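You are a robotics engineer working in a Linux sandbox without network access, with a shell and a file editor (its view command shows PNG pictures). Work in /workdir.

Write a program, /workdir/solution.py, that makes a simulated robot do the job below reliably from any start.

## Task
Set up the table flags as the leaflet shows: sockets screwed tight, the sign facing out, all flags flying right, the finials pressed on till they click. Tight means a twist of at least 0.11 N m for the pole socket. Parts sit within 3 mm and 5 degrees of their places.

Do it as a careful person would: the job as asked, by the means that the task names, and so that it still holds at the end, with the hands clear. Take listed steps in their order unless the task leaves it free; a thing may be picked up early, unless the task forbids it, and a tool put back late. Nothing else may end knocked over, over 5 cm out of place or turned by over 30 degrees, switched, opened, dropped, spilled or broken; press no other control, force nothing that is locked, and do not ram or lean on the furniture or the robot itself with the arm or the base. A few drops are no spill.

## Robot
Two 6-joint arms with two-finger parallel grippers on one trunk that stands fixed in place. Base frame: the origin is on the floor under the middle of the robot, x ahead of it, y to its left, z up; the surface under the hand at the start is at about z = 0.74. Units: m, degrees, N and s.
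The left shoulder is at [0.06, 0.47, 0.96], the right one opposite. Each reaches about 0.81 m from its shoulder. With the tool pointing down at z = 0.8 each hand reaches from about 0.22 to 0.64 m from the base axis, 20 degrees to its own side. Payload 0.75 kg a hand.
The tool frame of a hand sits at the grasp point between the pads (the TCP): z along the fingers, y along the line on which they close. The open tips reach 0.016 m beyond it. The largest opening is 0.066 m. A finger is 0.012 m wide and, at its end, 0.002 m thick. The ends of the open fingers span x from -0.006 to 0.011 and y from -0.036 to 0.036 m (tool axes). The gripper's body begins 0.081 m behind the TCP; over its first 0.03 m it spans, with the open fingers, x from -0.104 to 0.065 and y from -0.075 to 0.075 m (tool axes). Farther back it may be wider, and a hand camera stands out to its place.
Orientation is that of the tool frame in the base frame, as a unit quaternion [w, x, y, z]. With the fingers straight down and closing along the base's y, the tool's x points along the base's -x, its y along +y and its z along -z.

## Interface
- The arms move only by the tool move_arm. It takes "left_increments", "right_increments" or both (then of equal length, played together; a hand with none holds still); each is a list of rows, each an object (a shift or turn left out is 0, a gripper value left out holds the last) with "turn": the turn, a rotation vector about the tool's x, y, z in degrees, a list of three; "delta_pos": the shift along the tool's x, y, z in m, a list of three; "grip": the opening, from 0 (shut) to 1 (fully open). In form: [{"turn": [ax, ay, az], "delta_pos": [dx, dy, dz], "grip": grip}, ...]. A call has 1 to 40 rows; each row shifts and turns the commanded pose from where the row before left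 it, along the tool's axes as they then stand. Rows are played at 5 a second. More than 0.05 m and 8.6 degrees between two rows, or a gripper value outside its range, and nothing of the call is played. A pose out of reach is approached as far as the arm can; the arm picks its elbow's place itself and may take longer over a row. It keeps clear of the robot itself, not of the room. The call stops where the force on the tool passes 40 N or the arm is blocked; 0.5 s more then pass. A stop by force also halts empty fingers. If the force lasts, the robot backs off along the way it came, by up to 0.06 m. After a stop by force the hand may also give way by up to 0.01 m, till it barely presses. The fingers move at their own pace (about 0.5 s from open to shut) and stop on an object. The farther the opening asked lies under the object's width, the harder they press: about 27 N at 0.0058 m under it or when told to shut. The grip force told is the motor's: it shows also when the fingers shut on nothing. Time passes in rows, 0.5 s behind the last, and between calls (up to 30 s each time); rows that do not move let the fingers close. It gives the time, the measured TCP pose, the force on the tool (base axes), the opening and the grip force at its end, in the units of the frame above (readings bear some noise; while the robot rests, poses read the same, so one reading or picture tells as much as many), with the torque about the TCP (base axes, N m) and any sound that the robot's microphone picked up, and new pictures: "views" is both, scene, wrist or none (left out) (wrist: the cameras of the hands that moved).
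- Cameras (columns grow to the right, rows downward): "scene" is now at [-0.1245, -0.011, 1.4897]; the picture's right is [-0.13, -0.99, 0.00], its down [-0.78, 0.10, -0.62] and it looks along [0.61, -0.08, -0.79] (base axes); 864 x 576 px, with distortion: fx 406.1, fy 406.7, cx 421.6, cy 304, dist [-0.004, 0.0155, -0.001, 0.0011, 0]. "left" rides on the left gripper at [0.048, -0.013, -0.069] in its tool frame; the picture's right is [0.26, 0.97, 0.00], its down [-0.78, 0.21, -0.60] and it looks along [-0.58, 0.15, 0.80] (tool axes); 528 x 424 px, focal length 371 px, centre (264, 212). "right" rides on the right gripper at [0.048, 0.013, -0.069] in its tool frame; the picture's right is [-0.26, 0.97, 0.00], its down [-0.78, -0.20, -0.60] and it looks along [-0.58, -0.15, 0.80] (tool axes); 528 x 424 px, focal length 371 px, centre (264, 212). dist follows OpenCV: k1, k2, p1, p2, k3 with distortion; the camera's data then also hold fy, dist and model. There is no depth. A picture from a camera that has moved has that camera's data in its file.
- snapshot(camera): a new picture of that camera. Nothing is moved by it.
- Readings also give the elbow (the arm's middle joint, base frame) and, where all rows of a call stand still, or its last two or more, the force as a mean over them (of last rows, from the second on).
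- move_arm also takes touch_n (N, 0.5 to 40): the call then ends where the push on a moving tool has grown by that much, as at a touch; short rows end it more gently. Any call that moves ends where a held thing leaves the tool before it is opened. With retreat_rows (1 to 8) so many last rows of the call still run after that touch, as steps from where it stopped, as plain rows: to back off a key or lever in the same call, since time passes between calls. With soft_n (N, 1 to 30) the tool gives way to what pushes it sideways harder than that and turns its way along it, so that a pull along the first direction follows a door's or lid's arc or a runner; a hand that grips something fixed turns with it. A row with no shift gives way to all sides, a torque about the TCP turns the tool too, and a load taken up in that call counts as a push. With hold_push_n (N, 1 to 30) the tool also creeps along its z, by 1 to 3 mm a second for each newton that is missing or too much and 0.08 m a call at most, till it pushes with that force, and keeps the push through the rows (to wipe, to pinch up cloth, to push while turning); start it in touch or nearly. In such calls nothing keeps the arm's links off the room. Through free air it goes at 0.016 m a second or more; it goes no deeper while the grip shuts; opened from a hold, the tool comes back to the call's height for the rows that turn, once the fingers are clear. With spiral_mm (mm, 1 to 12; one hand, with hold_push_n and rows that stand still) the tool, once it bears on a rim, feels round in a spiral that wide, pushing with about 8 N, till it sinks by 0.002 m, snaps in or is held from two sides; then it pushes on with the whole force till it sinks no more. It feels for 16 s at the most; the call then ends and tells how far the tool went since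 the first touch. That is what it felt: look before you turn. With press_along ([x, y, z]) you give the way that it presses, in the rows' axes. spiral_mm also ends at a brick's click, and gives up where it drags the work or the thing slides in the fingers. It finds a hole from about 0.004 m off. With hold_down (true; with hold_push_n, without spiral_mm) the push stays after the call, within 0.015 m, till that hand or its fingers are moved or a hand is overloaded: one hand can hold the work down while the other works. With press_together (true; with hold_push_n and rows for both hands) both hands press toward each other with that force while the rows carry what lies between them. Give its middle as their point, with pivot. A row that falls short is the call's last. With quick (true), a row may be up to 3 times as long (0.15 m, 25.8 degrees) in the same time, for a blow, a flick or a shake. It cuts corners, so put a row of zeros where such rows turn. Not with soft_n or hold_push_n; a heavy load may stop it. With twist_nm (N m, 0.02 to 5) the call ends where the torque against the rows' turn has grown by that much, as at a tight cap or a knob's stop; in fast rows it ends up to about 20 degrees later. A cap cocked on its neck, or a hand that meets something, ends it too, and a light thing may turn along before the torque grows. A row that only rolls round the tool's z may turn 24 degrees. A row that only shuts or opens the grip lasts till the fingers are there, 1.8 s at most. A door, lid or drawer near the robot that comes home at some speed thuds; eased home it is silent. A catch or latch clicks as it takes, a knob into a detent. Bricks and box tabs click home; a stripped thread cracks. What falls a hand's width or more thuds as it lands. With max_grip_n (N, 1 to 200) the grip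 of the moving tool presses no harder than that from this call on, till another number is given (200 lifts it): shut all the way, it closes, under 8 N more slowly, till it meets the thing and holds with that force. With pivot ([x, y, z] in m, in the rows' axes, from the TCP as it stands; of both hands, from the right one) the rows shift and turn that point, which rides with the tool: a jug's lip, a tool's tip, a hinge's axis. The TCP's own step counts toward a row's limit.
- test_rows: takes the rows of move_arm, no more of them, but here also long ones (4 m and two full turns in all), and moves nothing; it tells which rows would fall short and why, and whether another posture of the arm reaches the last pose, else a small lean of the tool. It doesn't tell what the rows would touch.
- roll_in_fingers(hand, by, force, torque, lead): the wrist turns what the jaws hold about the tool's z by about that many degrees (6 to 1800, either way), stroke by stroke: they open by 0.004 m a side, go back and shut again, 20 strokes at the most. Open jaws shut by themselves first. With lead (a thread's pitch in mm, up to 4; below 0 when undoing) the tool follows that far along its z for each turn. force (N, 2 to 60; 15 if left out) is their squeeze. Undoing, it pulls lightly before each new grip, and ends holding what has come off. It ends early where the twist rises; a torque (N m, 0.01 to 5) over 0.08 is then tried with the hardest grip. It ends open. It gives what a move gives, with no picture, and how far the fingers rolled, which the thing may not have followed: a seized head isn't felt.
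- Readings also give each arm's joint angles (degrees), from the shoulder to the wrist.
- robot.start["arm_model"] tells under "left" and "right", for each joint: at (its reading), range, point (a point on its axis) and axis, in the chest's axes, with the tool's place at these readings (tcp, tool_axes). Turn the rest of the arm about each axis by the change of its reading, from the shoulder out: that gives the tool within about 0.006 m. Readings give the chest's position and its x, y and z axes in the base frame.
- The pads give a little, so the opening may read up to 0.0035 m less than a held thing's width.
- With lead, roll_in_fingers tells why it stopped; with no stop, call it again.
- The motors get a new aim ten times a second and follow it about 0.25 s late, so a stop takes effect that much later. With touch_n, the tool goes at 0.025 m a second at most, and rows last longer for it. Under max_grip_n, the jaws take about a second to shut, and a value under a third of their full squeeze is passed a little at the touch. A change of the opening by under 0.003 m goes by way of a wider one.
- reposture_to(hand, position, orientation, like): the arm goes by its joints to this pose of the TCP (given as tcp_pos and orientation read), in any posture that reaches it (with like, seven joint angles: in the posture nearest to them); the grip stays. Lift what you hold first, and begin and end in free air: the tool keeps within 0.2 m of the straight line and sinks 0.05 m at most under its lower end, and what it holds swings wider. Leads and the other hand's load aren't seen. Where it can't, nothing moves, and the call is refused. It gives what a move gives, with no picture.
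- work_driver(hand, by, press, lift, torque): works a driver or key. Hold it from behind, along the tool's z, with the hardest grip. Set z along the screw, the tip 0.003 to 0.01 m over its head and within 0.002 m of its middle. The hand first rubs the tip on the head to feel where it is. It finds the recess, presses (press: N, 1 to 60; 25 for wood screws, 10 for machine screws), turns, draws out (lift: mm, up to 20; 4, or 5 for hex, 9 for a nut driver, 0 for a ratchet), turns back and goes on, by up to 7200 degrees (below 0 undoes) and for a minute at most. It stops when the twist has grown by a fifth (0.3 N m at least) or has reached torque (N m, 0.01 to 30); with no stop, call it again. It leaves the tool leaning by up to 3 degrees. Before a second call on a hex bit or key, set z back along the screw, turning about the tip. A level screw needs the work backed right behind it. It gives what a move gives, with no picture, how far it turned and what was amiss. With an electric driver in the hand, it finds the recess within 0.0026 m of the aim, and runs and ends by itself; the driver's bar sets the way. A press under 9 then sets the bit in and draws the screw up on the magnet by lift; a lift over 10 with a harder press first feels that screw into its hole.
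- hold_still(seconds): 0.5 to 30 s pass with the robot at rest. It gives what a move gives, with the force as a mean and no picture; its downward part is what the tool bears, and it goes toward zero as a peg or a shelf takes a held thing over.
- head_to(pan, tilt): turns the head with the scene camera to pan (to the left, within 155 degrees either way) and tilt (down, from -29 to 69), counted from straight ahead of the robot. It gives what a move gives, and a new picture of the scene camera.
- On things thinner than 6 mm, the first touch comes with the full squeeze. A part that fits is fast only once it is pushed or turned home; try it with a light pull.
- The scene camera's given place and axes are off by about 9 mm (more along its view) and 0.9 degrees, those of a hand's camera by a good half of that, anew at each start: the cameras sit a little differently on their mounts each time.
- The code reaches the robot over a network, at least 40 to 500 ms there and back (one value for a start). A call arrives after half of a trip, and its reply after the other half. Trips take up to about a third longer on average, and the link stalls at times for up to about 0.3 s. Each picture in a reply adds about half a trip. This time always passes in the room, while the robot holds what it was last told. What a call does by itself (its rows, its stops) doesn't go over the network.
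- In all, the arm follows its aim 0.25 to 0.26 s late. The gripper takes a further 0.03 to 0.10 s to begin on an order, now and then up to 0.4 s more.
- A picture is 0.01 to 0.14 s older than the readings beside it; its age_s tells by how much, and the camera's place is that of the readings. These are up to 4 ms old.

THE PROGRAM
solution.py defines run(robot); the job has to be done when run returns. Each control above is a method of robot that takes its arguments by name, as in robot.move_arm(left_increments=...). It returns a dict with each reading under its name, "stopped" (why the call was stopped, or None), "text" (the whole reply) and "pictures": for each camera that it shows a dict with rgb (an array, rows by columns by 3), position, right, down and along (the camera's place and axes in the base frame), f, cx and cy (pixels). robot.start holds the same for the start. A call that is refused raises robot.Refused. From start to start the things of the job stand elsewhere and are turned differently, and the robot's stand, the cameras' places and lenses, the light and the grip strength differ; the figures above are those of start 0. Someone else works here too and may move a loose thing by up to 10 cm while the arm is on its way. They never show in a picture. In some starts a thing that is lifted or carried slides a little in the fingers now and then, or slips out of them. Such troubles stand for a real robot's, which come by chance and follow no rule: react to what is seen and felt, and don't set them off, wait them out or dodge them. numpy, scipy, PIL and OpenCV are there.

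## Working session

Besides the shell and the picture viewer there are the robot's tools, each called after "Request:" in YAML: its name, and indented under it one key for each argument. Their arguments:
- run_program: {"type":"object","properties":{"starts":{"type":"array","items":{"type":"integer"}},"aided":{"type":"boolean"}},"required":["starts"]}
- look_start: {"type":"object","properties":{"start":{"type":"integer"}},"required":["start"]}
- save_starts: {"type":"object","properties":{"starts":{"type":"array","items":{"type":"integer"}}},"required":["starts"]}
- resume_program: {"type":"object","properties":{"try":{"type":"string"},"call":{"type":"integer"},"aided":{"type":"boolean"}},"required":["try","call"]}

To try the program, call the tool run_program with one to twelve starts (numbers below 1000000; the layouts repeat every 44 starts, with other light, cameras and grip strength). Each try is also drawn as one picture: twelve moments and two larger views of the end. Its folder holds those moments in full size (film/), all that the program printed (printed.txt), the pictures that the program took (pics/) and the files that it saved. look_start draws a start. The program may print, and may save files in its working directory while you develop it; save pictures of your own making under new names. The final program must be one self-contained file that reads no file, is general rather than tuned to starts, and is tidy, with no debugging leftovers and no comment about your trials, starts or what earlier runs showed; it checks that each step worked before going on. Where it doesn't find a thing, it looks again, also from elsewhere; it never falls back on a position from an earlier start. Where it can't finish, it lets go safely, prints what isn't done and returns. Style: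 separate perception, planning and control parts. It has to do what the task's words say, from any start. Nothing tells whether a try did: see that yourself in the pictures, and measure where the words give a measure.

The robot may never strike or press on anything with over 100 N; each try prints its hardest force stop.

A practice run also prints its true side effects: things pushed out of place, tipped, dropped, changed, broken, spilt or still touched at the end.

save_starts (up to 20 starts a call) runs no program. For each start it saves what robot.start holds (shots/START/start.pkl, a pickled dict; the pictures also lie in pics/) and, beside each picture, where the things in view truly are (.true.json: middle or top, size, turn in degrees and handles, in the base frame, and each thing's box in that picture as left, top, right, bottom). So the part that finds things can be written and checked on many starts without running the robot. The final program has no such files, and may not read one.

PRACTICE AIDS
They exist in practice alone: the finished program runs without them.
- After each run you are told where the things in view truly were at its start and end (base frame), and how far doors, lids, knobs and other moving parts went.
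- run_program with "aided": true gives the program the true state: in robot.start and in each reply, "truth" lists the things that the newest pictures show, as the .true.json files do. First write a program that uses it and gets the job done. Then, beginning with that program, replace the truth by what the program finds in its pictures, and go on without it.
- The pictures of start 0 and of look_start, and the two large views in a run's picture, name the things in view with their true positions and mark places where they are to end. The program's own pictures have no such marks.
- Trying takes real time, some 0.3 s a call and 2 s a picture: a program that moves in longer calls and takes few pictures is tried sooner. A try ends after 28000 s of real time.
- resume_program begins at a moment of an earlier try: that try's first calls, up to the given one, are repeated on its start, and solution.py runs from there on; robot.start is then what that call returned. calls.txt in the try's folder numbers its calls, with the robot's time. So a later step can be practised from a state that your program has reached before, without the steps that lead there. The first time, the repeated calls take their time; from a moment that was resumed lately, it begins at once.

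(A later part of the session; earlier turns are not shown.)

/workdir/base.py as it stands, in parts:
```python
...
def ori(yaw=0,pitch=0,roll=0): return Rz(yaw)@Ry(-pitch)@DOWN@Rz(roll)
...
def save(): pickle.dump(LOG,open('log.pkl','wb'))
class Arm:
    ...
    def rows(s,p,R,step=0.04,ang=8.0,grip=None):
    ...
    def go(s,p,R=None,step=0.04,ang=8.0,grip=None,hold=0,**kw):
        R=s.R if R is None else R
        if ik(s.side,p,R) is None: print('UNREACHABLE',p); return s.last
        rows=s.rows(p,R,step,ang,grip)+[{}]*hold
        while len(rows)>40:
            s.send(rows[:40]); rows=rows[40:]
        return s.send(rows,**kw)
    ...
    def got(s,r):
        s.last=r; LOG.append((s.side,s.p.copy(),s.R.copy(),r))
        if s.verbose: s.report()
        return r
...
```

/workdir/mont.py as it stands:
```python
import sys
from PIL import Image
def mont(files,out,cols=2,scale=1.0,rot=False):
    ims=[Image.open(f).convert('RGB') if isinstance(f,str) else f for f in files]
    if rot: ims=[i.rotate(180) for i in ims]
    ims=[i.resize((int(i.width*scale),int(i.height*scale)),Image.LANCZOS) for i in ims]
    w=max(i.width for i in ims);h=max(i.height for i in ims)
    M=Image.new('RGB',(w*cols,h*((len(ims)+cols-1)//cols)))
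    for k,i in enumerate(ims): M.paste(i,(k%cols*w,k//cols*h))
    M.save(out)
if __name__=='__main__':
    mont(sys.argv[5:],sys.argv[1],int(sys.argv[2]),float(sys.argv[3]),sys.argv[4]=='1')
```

View /workdir/v/a.png

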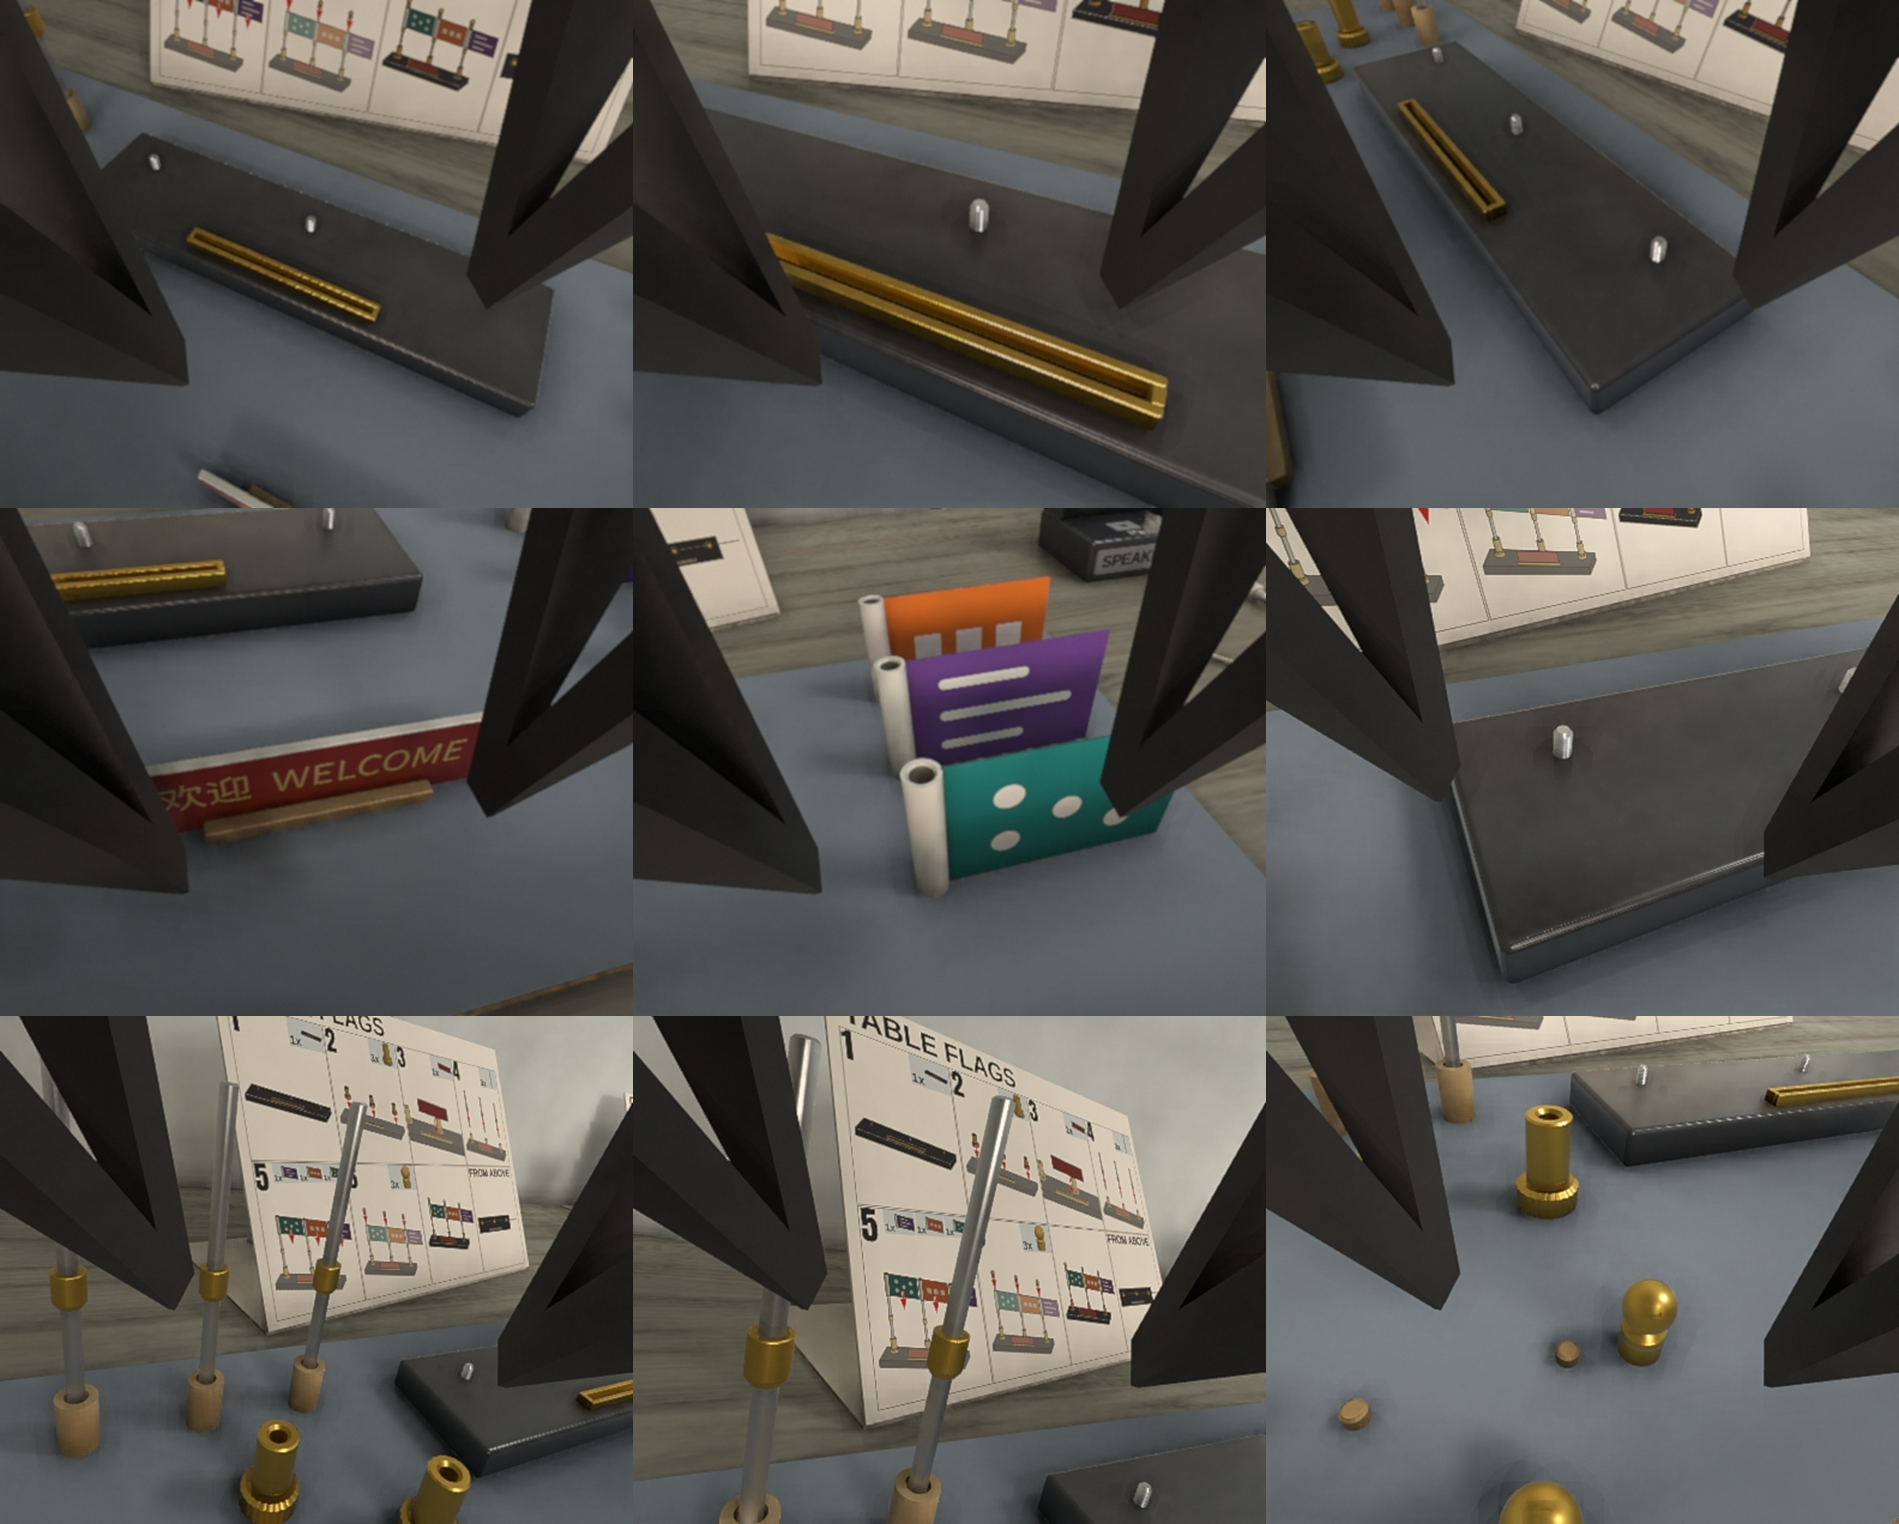

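View /workdir/runs/006_start7/film.png

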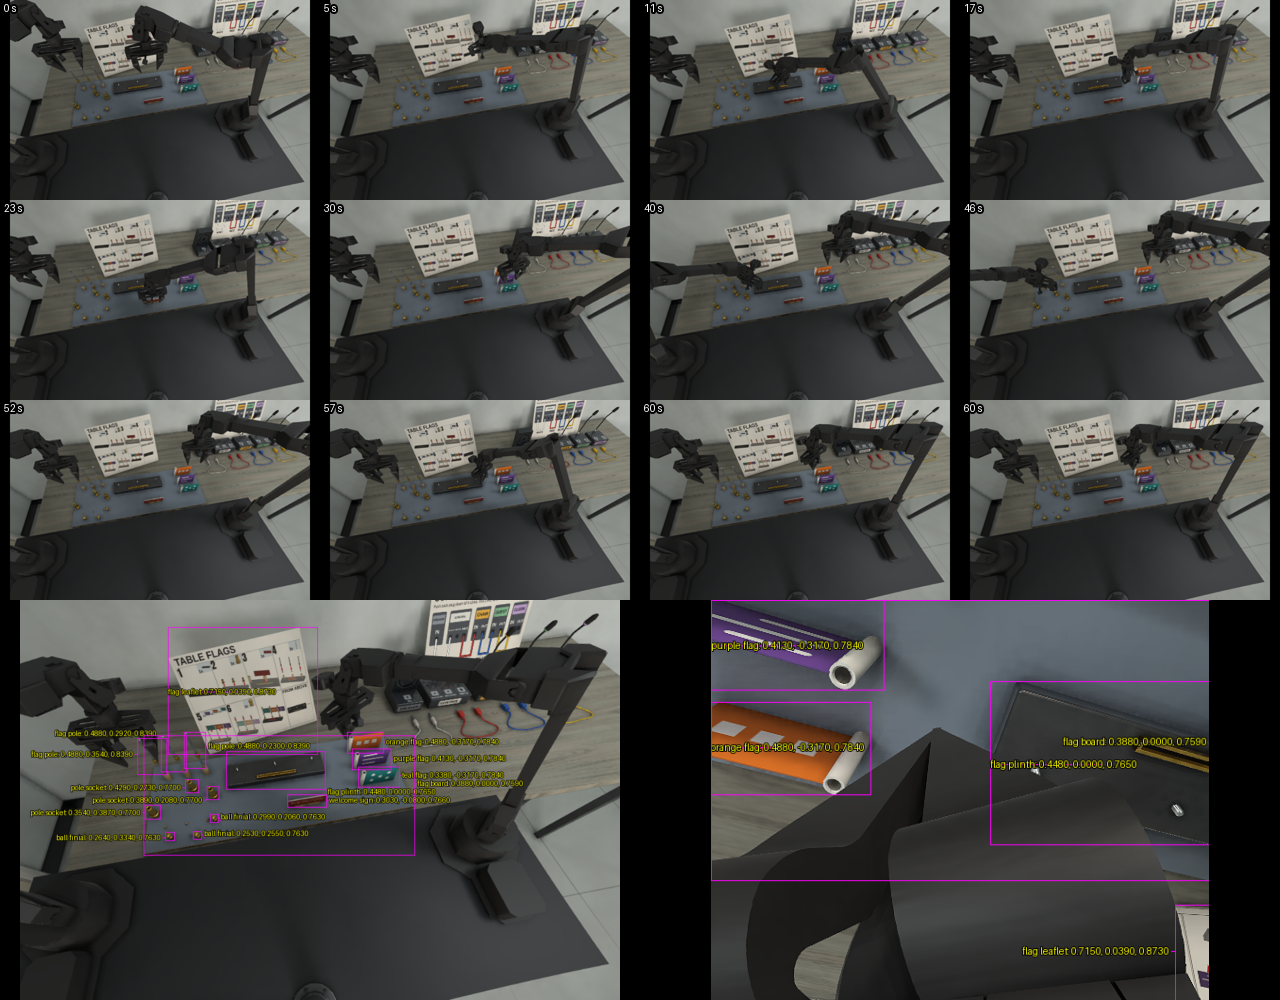

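```bash
cd /workdir
cat > eng.py <<'E'
import numpy as np, cv2
from base import *
def orth(M):
    u,_,v=np.linalg.svd(M); return u@v
def T_(R,t):
    T=np.eye(4);T[:3,:3]=R;T[:3,3]=t;return T
def inv(T): return T_(T[:3,:3].T,-T[:3,:3].T@T[:3,3])
def exp6(x): return T_(cv2.Rodrigues(np.array(x[3:],float))[0],x[:3])
def log6(T): return np.r_[T[:3,3],Rot.from_matrix(T[:3,:3]).as_rotvec()]
def app(T,X): return np.asarray(X)@T[:3,:3].T+T[:3,3]
class View:
    def __init__(s,pic):
        s.rgb=np.asarray(pic['rgb']); s.f=pic['f'];s.fy=pic.get('fy',pic['f']);s.c=np.array([pic['cx'],pic['cy']])-0.5
        s.T=T_(orth(np.column_stack([pic['right'],pic['down'],pic['along']])),pic['position'])
        s.h,s.w=s.rgb.shape[:2]
        s.img=cv2.GaussianBlur(s.rgb.astype(np.float32),(0,0),0.7)
        s.mask=np.zeros((s.h,s.w),np.uint8)
    def px(s,Xc): return Xc[...,:2]/Xc[...,2:]*[s.f,s.fy]+s.c
def box(c,size,bevel=0):
    P=np.array([[x,y,z] for x in(-1,1) for y in(-1,1) for z in(-1,1)])*np.array(size)/2
    if bevel:
        P=np.concatenate([P-np.sign(P)*bevel*(1-np.eye(3)[k]) for k in range(3)])
    return P+c
def lathe(c,prof,n=32):
    a=np.arange(n)*2*np.pi/n
    return np.concatenate([np.column_stack([r*np.cos(a),r*np.sin(a),np.full(n,z)]) for r,z in prof])+c
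def hull(view,Pc,near=0.01):
    z=Pc[:,2]-near
    if z.max()<=0: return None
    if z.min()<0:
        A=Pc[z>0][:,None];B=Pc[z<=0][None]
        Pc=np.concatenate([Pc[z>0],(A+(B-A)*((A[...,2]-near)/(A[...,2]-B[...,2]))[...,None]).reshape(-1,3)])
    uv=view.px(Pc)
    idx=cv2.convexHull(uv.astype(np.float32),returnPoints=False)[:,0]
    return (Pc[idx],uv[idx]) if len(idx)>2 else None
def outline(view,pieces,M,step=4,others=()):
    """M: object->camera. returns object pts, normals, piece idx"""
    hs=[hull(view,app(M,P)) for P in pieces]
    oh=[h for h in (hull(view,P) for P in others) if h is not None]
    Xs,Ns,Is=[],[],[]
    for k,h in enumerate(hs):
        if h is None: continue
        X,uv=h;X2=np.roll(X,-1,0);d=np.roll(uv,-1,0)-uv;L=np.linalg.norm(d,axis=1)+1e-9
        cum=np.r_[0,np.cumsum(L)];s=np.arange(step/2,cum[-1],step)
        i=np.searchsorted(cum,s)-1;a=(s-cum[i])/L[i]
        p=uv[i]+a[:,None]*d[i];n=np.column_stack([d[i,1],-d[i,0]])/L[i,None]
        w=a*X[i,2]/(a*X[i,2]+(1-a)*X2[i,2]);P=X[i]+w[:,None]*(X2[i]-X[i])
        ok=(p[:,0]>3)&(p[:,1]>3)&(p[:,0]<view.w-4)&(p[:,1]<view.h-4)&(P[:,2]>0.0101)
        p,n,P=p[ok],n[ok],P[ok]
        ok=view.mask[p[:,1].astype(int),p[:,0].astype(int)]==0
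        for j,g in enumerate(hs+oh):
            if j==k or g is None: continue
            e=np.roll(g[1],-1,0)-g[1];m=np.column_stack([e[:,1],-e[:,0]]);m/=np.linalg.norm(m,axis=1)[:,None]+1e-9
            ok&=((p+n)@m.T-(g[1]*m).sum(1)).max(1)>(0 if j<len(hs) else 2)
        Xs.append(P[ok]);Ns.append(n[ok]);Is.append(np.full(ok.sum(),k))
    if not Xs: return np.zeros((0,3)),np.zeros((0,2)),np.zeros(0,int)
    return app(inv(M),np.concatenate(Xs)),np.concatenate(Ns),np.concatenate(Is)
def profiles(view,p,n,L,ds=0.5):
    s=np.arange(-L-2,L+2.01,ds);t=np.column_stack([-n[:,1],n[:,0]]);acc=0
    for o in(-1,0,1):
        g=(p[:,None]+s[None,:,None]*n[:,None]+o*t[:,None]).astype(np.float32)
        acc=acc+cv2.remap(view.img,g[...,0],g[...,1],cv2.INTER_LINEAR,borderMode=cv2.BORDER_REPLICATE)
    return s,acc/3
def chroma(c): return (c[...,0]+c[...,1]-2*c[...,2])/(c.sum(-1)+30)
def lum(c): return np.log(c.sum(-1)+30)
FEAT={'brass':lambda c:chroma(c)*2,'dark':lambda c:-lum(c),'bright':lambda c:lum(c),'board':lambda c:-chroma(c)*6,'wood':lambda c:chroma(c)*4}
def match(view,p,n,L,kind):
    s,c=profiles(view,p,n,L)
    g=np.linalg.norm(c[:,5:-3]-c[:,3:-5],axis=-1)
    if kind=='any': w=np.clip(np.linalg.norm(c[:,:-8]-c[:,8:],axis=-1)/40,0,1)
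    else:
        F=FEAT[kind](c);w=np.clip((F[:,:-8]-F[:,8:])/0.35,0,1)
    s=s[4:-4]
    pk=np.zeros_like(g,bool);pk[:,1:-1]=(g[:,1:-1]>=g[:,:-2])&(g[:,1:-1]>g[:,2:])
    sc=pk*w*g/(g+6)*np.exp(-0.5*(s/(0.8*L))**2)
    j=np.clip(sc.argmax(1),1,len(s)-2);r=np.arange(len(p))
    a,b,d=g[r,j-1],g[r,j],g[r,j+1]
    off=s[j]+0.5*np.clip(0.5*(a-d)/(a-2*b+d-1e-9),-1,1)
    return off,(pk*w*g/(g+6))[r,j]
def draw(view,items,scale=2):
    im=cv2.resize(view.rgb,None,fx=scale,fy=scale,interpolation=cv2.INTER_CUBIC)
    for p,col in items:
        for u in p: cv2.circle(im,(int((u[0]+.5)*scale),int((u[1]+.5)*scale)),1,col,-1)
    return im
E
cat > geo1.py <<'E'
from eng import *
from PIL import Image
from mont import mont
LOG=pickle.load(open('runs/006_start7/log.pkl','rb'))
G=dict(ptop=.771,pw=.085,pl=.32,bev=.0015,sx=.078,sy=.12,sr=.003,st=.781,lx=.035,lw=.012,ll=.127,lt=.777,cr=.008,ct=.779,px=-.1,pr=.0035,pt=.755,bz=.749)
def model(G):
    return [('dark',[box([.06,0,(G['ptop']+.749)/2],[G['pw'],G['pl'],G['ptop']-.749],G['bev'])]),
     ('bright',[lathe([G['sx'],k*G['sy'],0],[(G['sr'],G['ptop']),(G['sr'],G['st']-.001),(G['sr']-.001,G['st'])]) for k in(-1,0,1)]),
     ('brass',[box([G['lx'],0,(G['lt']+G['ptop'])/2],[G['lw'],G['ll'],G['lt']-G['ptop']])]),
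     ('wood',[lathe([.1,.23+.062*k,0],[(G['cr'],.749),(G['cr'],G['ct'])]) for k in range(3)]),
     ('wood',[lathe([G['px'],.23+.062*k,0],[(G['pr'],.749),(G['pr'],G['pt'])]) for k in range(3)]),
     ('board',[box([0,0,G['bz']],[.32,.82,0])])]
B=T_(np.eye(3),[.388,0,0])
if __name__=='__main__':
  ims=[]
  for i,(side,p,R,r) in enumerate(LOG):
    if side in r.get('pictures',{}) and i in (5,6,9,20,21,23,24,26,27):
        v=View(r['pictures'][side]);M=inv(v.T)@B
        it=[(v.px(app(M,outline(v,P,M)[0])),(255,0,0)) for k,P in model(G)]
        ims.append(Image.fromarray(draw(v,it)))
  mont(ims,'v/a.png',3,0.55,True)
E
python3 geo1.py
```

```text
(no output)
```

View /workdir/v/a.png

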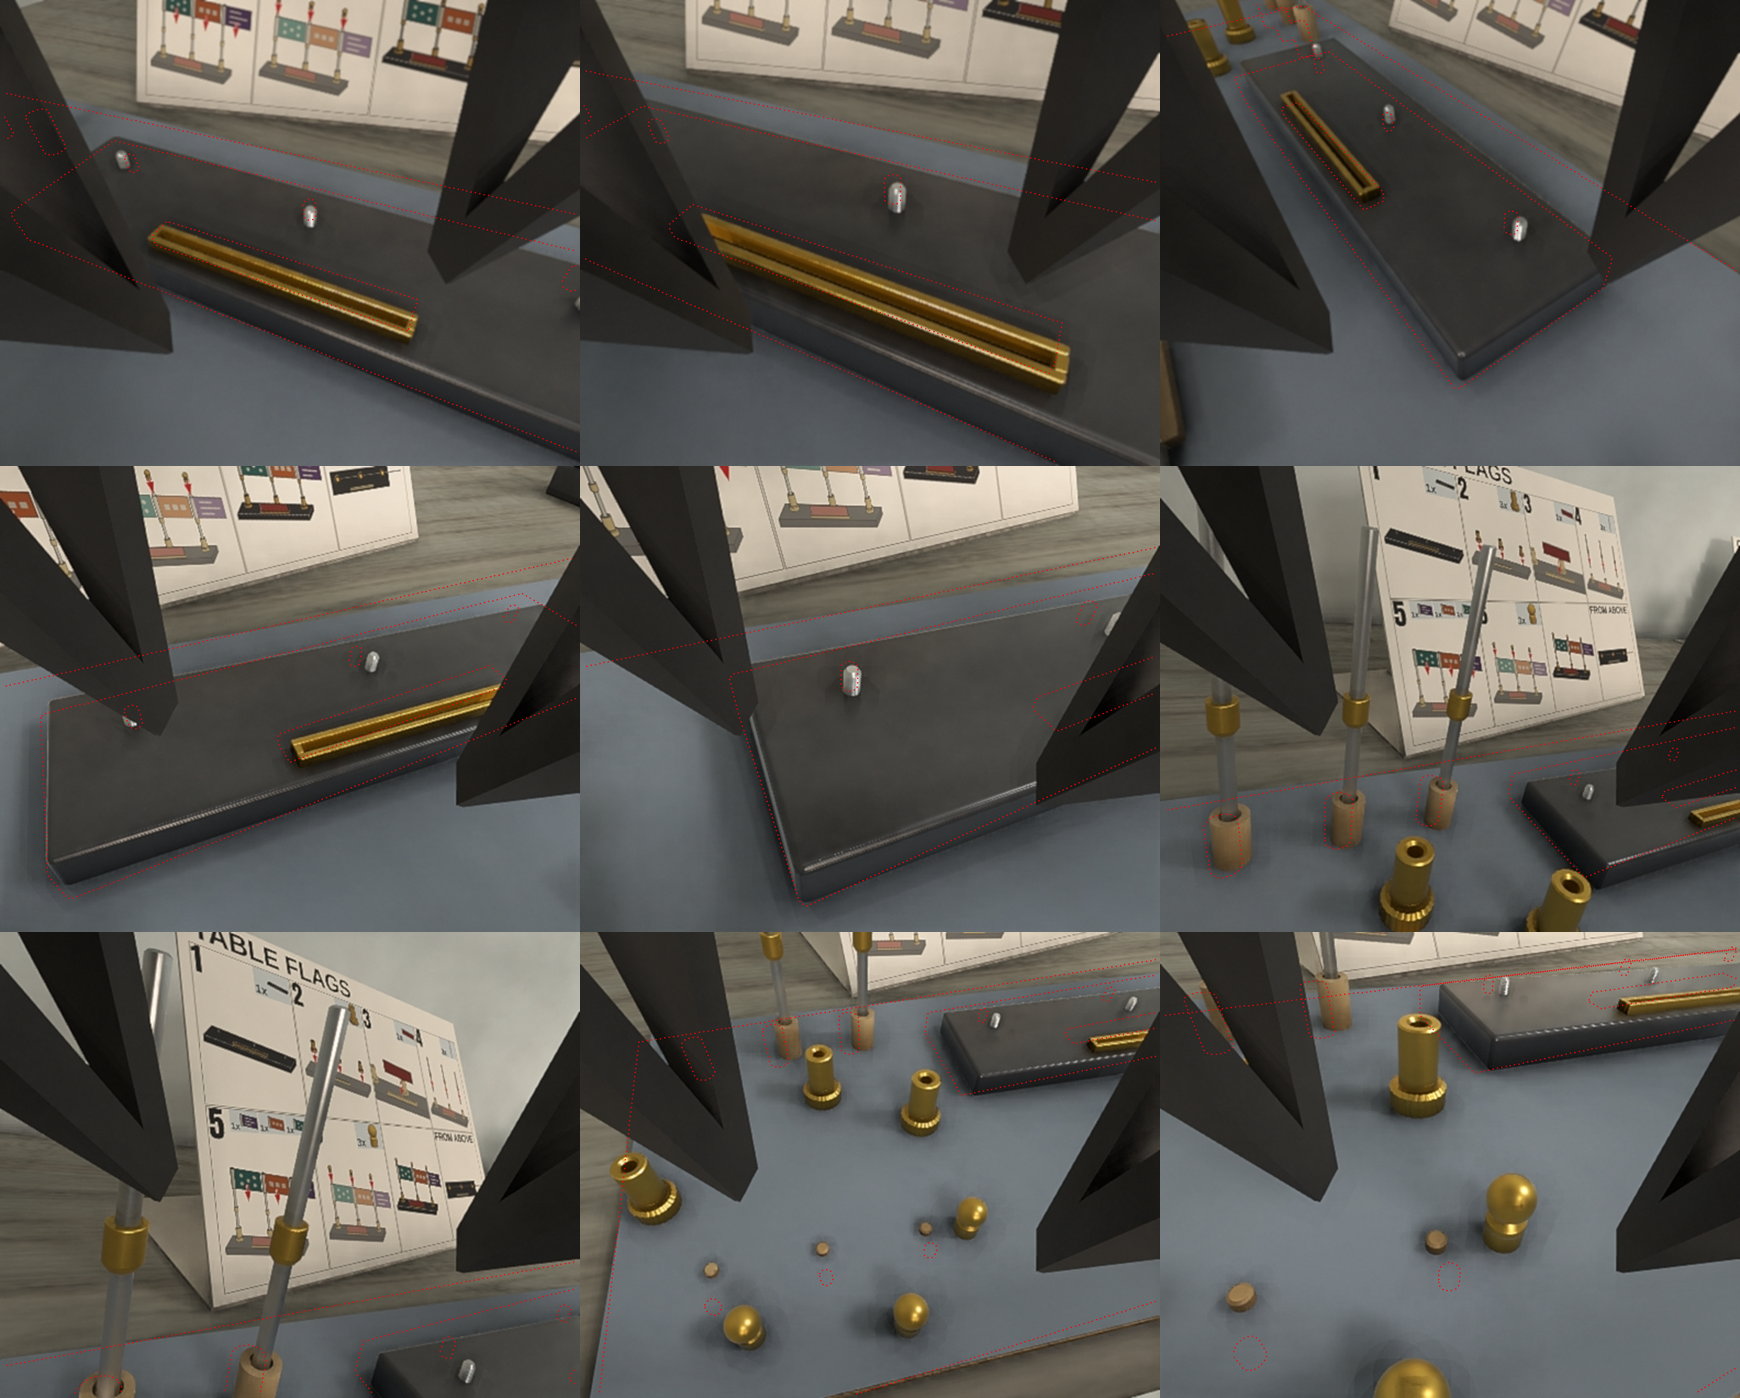

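```bash
cd /workdir; cat >> eng.py <<'E'
def sdist(view,Pc,p):
    h=hull(view,Pc)
    if h is None: return np.zeros(len(p))
    e=np.roll(h[1],-1,0)-h[1];m=np.column_stack([e[:,1],-e[:,0]]);m/=np.linalg.norm(m,axis=1)[:,None]+1e-12
    return (p@m.T-(h[1]*m).sum(1)).max(1)
def jac(view,Xc,n):
    a=np.column_stack([n[:,0]*view.f,n[:,1]*view.fy,-(n[:,0]*view.f*Xc[:,0]+n[:,1]*view.fy*Xc[:,1])/Xc[:,2]])/Xc[:,2:]
    return np.hstack([a,np.cross(Xc,a)])
def fitpose(view,model,M0,P0,sched=(20,14,9,6,4,3,2.5),M=None):
    """model: [(kind,pieces)], M0 prior obj->cam, P0 prior info in camera twist"""
    M=M0.copy() if M is None else M
    for L in sched:
        X=[];N=[];Q=[];W=[]
        for kind,pieces in model:
            x,n,_=outline(view,pieces,M,step=3)
            if len(x)==0: continue
            p=view.px(app(M,x));o,w=match(view,p,n,L,kind)
            X.append(x);N.append(n);Q.append(p+o[:,None]*n);W.append(w*min(1,(60/len(x))**.5))
        if not X: return M,P0,None
        X,N,Q,W=map(np.concatenate,(X,N,Q,W))
        for it in range(4):
            Xc=app(M,X);r=((Q-view.px(Xc))*N).sum(1);J=jac(view,Xc,N)
            w=W/(1+(r/(L*0.25))**2)**2/max(0.7,L/4)**2
            H=J.T@(J*w[:,None])+P0
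            M=exp6(np.linalg.solve(H,J.T@(w*r)-P0@log6(M@inv(M0))))@M
    return M,H,(Q,r,W)
E
cat > geo2.py <<'E'
from geo1 import *
from scipy.optimize import least_squares
views=[]
for i,(side,p,R,r) in enumerate(LOG):
    if side in r.get('pictures',{}) and r[side+'_opening']>0.06:
        v=View(r['pictures'][side]);v.side=side;v.i=i;v.r=r;views.append(v)
for side in('left','right'):
    m=np.percentile([v.rgb.max(2) for v in views if v.side==side],90,axis=0)<62
    m=cv2.dilate(cv2.morphologyEx(m.astype(np.uint8),cv2.MORPH_OPEN,np.ones((3,3))),np.ones((11,11)))
    for v in views:
        if v.side==side: v.mask=m
views=[v for v in views if v.i not in(1,2,3,15,16,17,24)]
G.update(sy=.125,px=-.085,lx=.033,ptop=.769,lt=.775)
P0=np.diag([1/.01**2]*3+[1/.05**2]*3)
for v in views: v.M0=inv(v.T)@B;v.M=v.M0
keys=[k for k in G if k not in('pw','pl','bz')]
for rnd,sch in enumerate([(25,20,14,9,6),(9,6,4),(4,3),(3,2.5)]):
    data=[]
    for v in views:
        v.M,v.H,_=fitpose(v,model(G),v.M0,P0,sch,v.M);d=[]
        for a,(kind,P) in enumerate(model(G)):
            x,n,I=outline(v,P,v.M,3)
            if len(x)==0: continue
            p=v.px(app(v.M,x));o,w=match(v,p,n,sch[-1],kind)
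            for k in set(I): s=(I==k)&(w>.25);d.append((a,k,(p+o[:,None]*n)[s]))
        data.append([e for e in d if len(e[2])])
    def resv(x6,g,v,d):
        md=model(dict(G,**dict(zip(keys,g))));M=exp6(x6)@v.M
        return np.concatenate([sdist(v,app(M,md[a][1][k]),q) for a,k,q in d]+[log6(M@inv(v.M0))/np.array([.01]*3+[.05]*3)])
    g=np.array([G[k] for k in keys]);xs=np.zeros((len(views),6));ng=len(g)
    for it in range(3):
        H=np.zeros((ng+6*len(views),)*2);b=np.zeros(len(H));H[:ng,:ng]=np.eye(ng)/.003**2;rr=[]
        for j,(v,d) in enumerate(zip(views,data)):
            r=resv(xs[j],g,v,d);rr.append(r)
            J=np.column_stack([(resv(xs[j],g+e*1e-5,v,d)-r)/1e-5 for e in np.eye(ng)]+[(resv(xs[j]+e*1e-5,g,v,d)-r)/1e-5 for e in np.eye(6)])
            w=1/(1+(r/(sch[-1]*.25))**2);ix=np.r_[:ng,ng+6*j:ng+6*j+6]
            H[np.ix_(ix,ix)]+=J.T@(J*w[:,None]);b[ix]-=J.T@(w*r)
        dx=np.linalg.solve(H,b);g+=dx[:ng];xs+=dx[ng:].reshape(-1,6)
    G.update(zip(keys,g))
    for j,v in enumerate(views): v.M=exp6(xs[j])@v.M
    print(np.median(np.abs(np.concatenate(rr))),{k:round(float(x)*1000,2) for k,x in G.items()})
ims=[]
for v in views:
    Tt=B@inv(v.M);s=v.side;Tr=T_(q2R(v.r[s+'_orientation']),v.r[s+'_tcp_pos']);tt=Tt@inv(v.T)@Tr
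    e=log6(inv(Tr)@tt)
    print(v.i,s[0],'tool-frame err',(e[:3]*1000).round(1),np.degrees(e[3:]).round(2),'sd',(np.sqrt(np.diag(np.linalg.inv(v.H)))[:3]*1000).round(1),v.r[s+'_joint angles'],v.r[s+'_ft_torque'])
    ims.append(Image.fromarray(draw(v,[(v.px(app(v.M,outline(v,P,v.M)[0])),(255,0,0)) for k,P in model(G)])))
mont(ims[1::2][:9],'v/a.png',3,0.5,True)
E
time python3 geo2.py
```

```text
0.19698811284966666 {'ptop': 770.71, 'pw': 85.0, 'pl': 320.0, 'bev': 2.07, 'sx': 74.39, 'sy': 125.34, 'sr': 2.72, 'st': 781.25, 'lx': 30.16, 'lw': 10.25, 'll': 127.28, 'lt': 777.57, 'cr': 9.23, 'ct': 779.42, 'px': -85.66, 'pr': 3.38, 'pt': 753.68, 'bz': 749.0}
0.1565867830821901 {'ptop': 770.79, 'pw': 85.0, 'pl': 320.0, 'bev': 2.14, 'sx': 74.28, 'sy': 125.46, 'sr': 2.82, 'st': 780.87, 'lx': 29.97, 'lw': 10.15, 'll': 127.68, 'lt': 777.88, 'cr': 9.36, 'ct': 779.71, 'px': -85.88, 'pr': 3.4, 'pt': 753.36, 'bz': 749.0}
0.14628252027360134 {'ptop': 770.83, 'pw': 85.0, 'pl': 320.0, 'bev': 2.18, 'sx': 74.28, 'sy': 125.51, 'sr': 2.84, 'st': 780.91, 'lx': 29.98, 'lw': 10.19, 'll': 127.69, 'lt': 777.88, 'cr': 9.38, 'ct': 779.66, 'px': -85.94, 'pr': 3.39, 'pt': 753.4, 'bz': 749.0}
0.13560830617607422 {'ptop': 770.89, 'pw': 85.0, 'pl': 320.0, 'bev': 2.23, 'sx': 74.3, 'sy': 125.53, 'sr': 2.86, 'st': 780.88, 'lx': 29.98, 'lw': 10.25, 'll': 127.75, 'lt': 777.88, 'cr': 9.39, 'ct': 779.43, 'px': -85.95, 'pr': 3.36, 'pt': 753.48, 'bz': 749.0}
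4 r tool-frame err [-1.   3.8 -0.2] [2.83 0.18 0.06] sd [0.5 0.5 0.2] [56.6, 30.4, 0.0, 70.3, 0.1, 80.6, 16.8] [0.08, -0.09, -0.07]
5 r tool-frame err [-1.2  4.2 -0. ] [ 2.34  0.3  -0.85] sd [0.3 0.2 0.2] [55.1, 35.7, 0.0, 77.9, -2.8, 56.3, 16.4] [0.01, 0.11, -0.11]
6 r tool-frame err [-1.1  4.1 -0.5] [ 2.26  0.45 -0.79] sd [0.3 0.1 0.1] [53.1, 46.8, 0.0, 66.1, -2.5, 57.4, 14.2] [0.07, -0.08, -0.1]
7 r tool-frame err [-1.3  3.1 -0.3] [ 2.41  0.56 -0.57] sd [0.2 0.2 0.1] [45.0, 41.0, 0.0, 77.0, 0.1, 62.6, 5.1] [0.03, -0.12, -0.1]
8 r tool-frame err [-1.9  3.4 -0.4] [ 2.24 -1.15 -0.38] sd [0.4 0.3 0.2] [50.2, 36.8, 0.0, 76.0, 0.1, 68.9, 50.2] [0.08, -0.05, 0.07]
9 r tool-frame err [-0.5  4.8  0.3] [ 1.44  1.6  -1.07] sd [0.2 0.3 0.3] [39.0, 24.5, 0.0, 99.7, 7.3, 48.2, -35.6] [-0.07, 0.08, -0.07]
10 r tool-frame err [-2.3  4.6 -1.4] [ 1.42 -0.46 -1.35] sd [1.1 0.4 0.4] [62.0, 15.7, 0.0, 117.3, -32.1, 31.9, 67.1] [0.04, 0.02, 0.05]
11 r tool-frame err [-0.7  3.  -1.6] [ 2.37 -0.84  0.54] sd [1.3 0.8 0.6] [54.1, 42.7, 0.0, 43.6, 6.9, 100.9, 44.3] [-0.01, -0.14, 0.1]
12 r tool-frame err [-2.   3.5 -0.2] [ 1.96 -1.09 -0.71] sd [0.6 0.3 0.1] [62.7, 31.0, 0.0, 93.8, 0.0, 55.9, 62.7] [-0.04, 0.1, 0.05]
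13 r tool-frame err [0.8 6.3 2.6] [ 3.58  1.37 -0.85] sd [5.1 7.9 5.2] [57.7, 26.6, 0.0, 101.5, -0.1, 52.5, -22.3] [0.03, -0.09, -0.06]
14 r tool-frame err [-3.9  2.6  2.8] [ 2.65 -0.12 -0.65] sd [0.7 0.5 0.3] [65.7, 11.4, 0.0, 107.2, 0.0, 61.4, 25.4] [0.04, -0.09, 0.08]
19 l tool-frame err [2.1 1.3 3.4] [ 0.91 -0.8  -2.71] sd [0.7 0.5 0.3] [56.7, 28.9, 0.0, 71.0, -0.3, 80.4, 17.3] [-0.05, -0.05, 0.12]
20 l tool-frame err [0.9 2.6 3.8] [ 0.76 -0.88 -2.95] sd [0.4 0.2 0.2] [51.6, 28.9, 0.0, 89.8, -3.0, 51.4, 13.4] [0.07, 0.13, 0.06]
21 l tool-frame err [0.6 3.3 4.1] [ 0.58 -0.92 -3.08] sd [0.4 0.2 0.2] [43.5, 31.5, 0.0, 94.5, -1.5, 43.7, 4.8] [0.12, 0.08, 0.08]
22 l tool-frame err [2.2 2.4 4.3] [ 1.09 -0.6  -2.75] sd [0.9 0.4 0.4] [49.4, 23.5, 0.0, 90.2, -0.4, 67.7, 29.5] [-0.06, -0.12, -0.12]
23 l tool-frame err [1.2 4.2 5.1] [-0.26 -1.22 -3.09] sd [0.8 0.5 0.2] [24.5, -9.5, 0.0, 137.8, 20.0, 24.0, -32.0] [0.03, 0.07, -0.1]
25 l tool-frame err [-1.7  6.9  0.2] [ 1.91  0.11 -2.81] sd [0.7 0.6 0.2] [31.7, 7.9, 0.0, 123.2, -1.1, 29.1, 2.7] [-0.04, -0.07, -0.05]
26 l tool-frame err [1.6 1.1 3.6] [ 1.03 -0.48 -2.89] sd [0.4 0.3 0.2] [46.3, -8.5, 0.0, 131.3, -0.5, 57.0, 16.5] [-0.01, -0.11, -0.11]
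27 l tool-frame err [-0.5  1.8  5.2] [ 0.49 -0.75 -3.27] sd [0.2 0.2 0.2] [47.8, 8.2, 0.0, 135.0, -3.6, 26.3, 11.4] [0.05, 0.13, 0.17]
real	0m6.078s
user	0m6.027s
sys	0m0.227s
```

View /workdir/v/a.png

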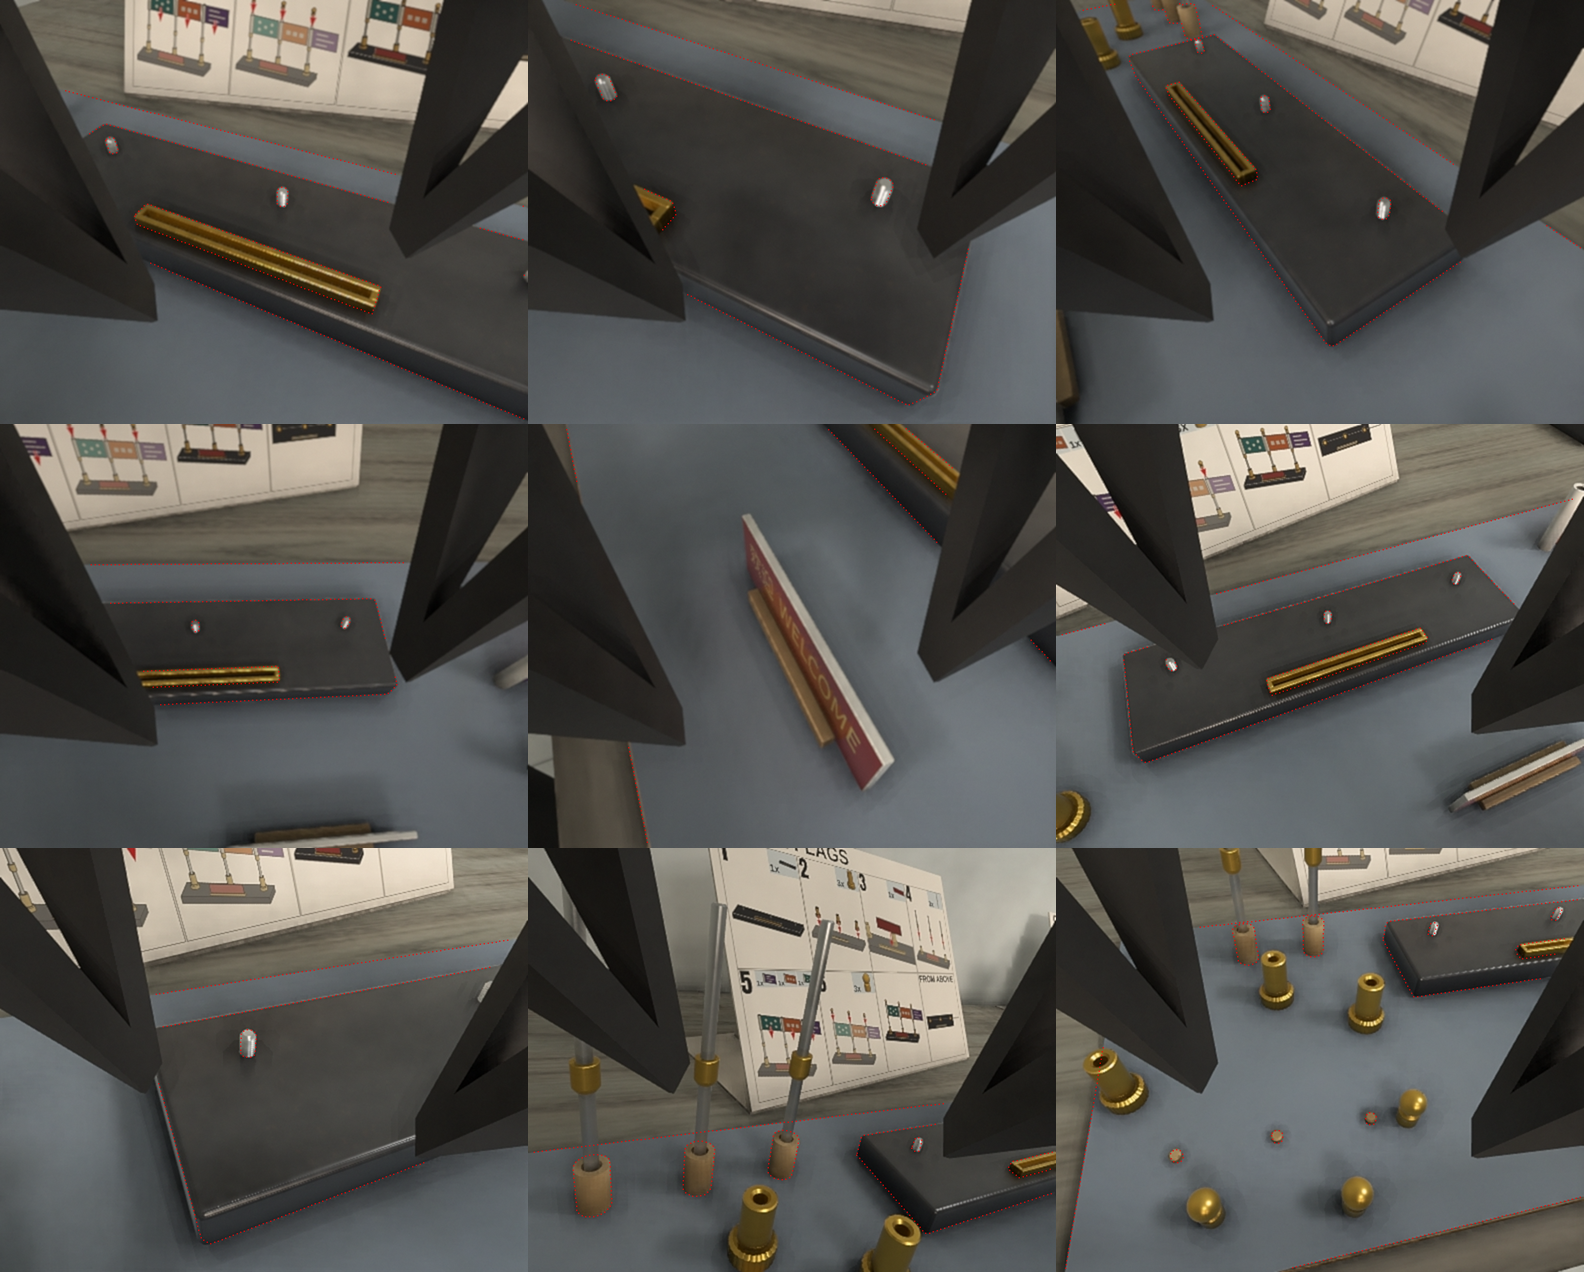

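```bash
cd /workdir
cat > solution.py <<'E'
import sys; sys.path.insert(0,'/workdir')
from base import *
def run(robot):
    L=Arm(robot,'left');R=Arm(robot,'right');L.verbose=R.verbose=False
    L.go([0.4,0.35,1.15],ori(0,0));R.go([0.4,-0.35,1.15],ori(0,0))
    L.go([0.55,0.4,1.15],ori(0,60));R.go([0.55,-0.4,1.15],ori(0,60))
    for g in (1,0.7,0.45,0.27,0.12,0.0):
        r=robot.move_arm(left_increments=[{'grip':g},{}],right_increments=[{'grip':g},{}],views='wrist');L.got(r)
    save()
E
```

```text
(no output)
```

Request:
run_program:
  starts: [10]

```text
start 10: the program ran to its end; ended at 16 s after 10 calls; force stops 0; side effects: none; picture: runs/007_start10/film.png
truly, at the start (base frame, m): flag pole middle [0.438, 0.23, 0.839], turned -90.0 degrees; teal flag middle [0.288, -0.317, 0.784], turned -90.0 degrees; flag pole middle [0.438, 0.292, 0.839], turned -90.0 degrees; orange flag middle [0.438, -0.317, 0.784], turned -90.0 degrees; flag pole middle [0.438, 0.354, 0.839], turned -90.0 degrees; purple flag middle [0.363, -0.317, 0.784], turned -90.0 degrees; welcome sign middle [0.253, -0.08, 0.766], turned -90.0 degrees; pole socket middle [0.309, 0.194, 0.77], turned 95.0 degrees; ball finial middle [0.225, 0.253, 0.763], turned 40.0 degrees; pole socket middle [0.39, 0.323, 0.77], turned 72.0 degrees; ball finial middle [0.217, 0.309, 0.763], turned 5.0 degrees; pole socket middle [0.379, 0.398, 0.77], turned 121.0 degrees; ball finial middle [0.289, 0.346, 0.763], turned -107.0 degrees; flag board middle [0.338, 0.0, 0.759], turned -90.0 degrees; flag plinth middle [0.398, 0.0, 0.765], turned -90.0 degrees; flag leaflet middle [0.659, -0.048, 0.873], turned -101.0 degrees
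truly, at the end (base frame, m): flag pole middle [0.438, 0.23, 0.839], turned -90.0 degrees; teal flag middle [0.288, -0.317, 0.784], turned -90.0 degrees; flag pole middle [0.438, 0.292, 0.839], turned -90.0 degrees; orange flag middle [0.438, -0.317, 0.784], turned -90.0 degrees; flag pole middle [0.438, 0.354, 0.839], turned -90.0 degrees; purple flag middle [0.363, -0.317, 0.784], turned -90.0 degrees; welcome sign middle [0.253, -0.08, 0.766], turned -90.0 degrees; pole socket middle [0.309, 0.194, 0.77], turned 95.0 degrees; ball finial middle [0.225, 0.253, 0.763], turned 40.0 degrees; pole socket middle [0.39, 0.323, 0.77], turned 72.0 degrees; ball finial middle [0.217, 0.309, 0.763], turned 5.0 degrees; pole socket middle [0.379, 0.398, 0.77], turned 121.0 degrees; ball finial middle [0.289, 0.346, 0.763], turned -107.0 degrees; loudspeaker middle [0.663, -0.55, 0.816], turned -90.0 degrees; white plug middle [0.535, -0.554, 0.747], turned -90.0 degrees
```

```bash
cd /workdir; cat > t.py <<'E'
from eng import *
from PIL import Image,ImageDraw
from mont import mont
LOG=pickle.load(open('runs/007_start10/log.pkl','rb'))
ims=[]
for e in LOG[-6:]:
    r=e[3];print(r['right_opening'],r['left_opening'])
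for k in (-6,-4,-3,-2):
    a=LOG[k][3]['pictures']['right']['rgb']
    im=Image.fromarray((255*(a/255.)**0.55).astype(np.uint8)).resize((792,636),Image.LANCZOS);d=ImageDraw.Draw(im)
    for x in range(0,528,50): d.line([(x*1.5,0),(x*1.5,8)],fill='red');d.text((x*1.5+2,8),str(x),fill='red')
    for y in range(0,424,50): d.line([(0,y*1.5),(8,y*1.5)],fill='red');d.text((10,y*1.5),str(y),fill='red')
    ims.append(im)
mont(ims,'v/a.png',2,1)
E
python3 t.py
```

```text
0.0661 0.0662
0.0461 0.0459
0.0301 0.0299
0.018 0.0179
0.008 0.008
0.0 0.0001
```

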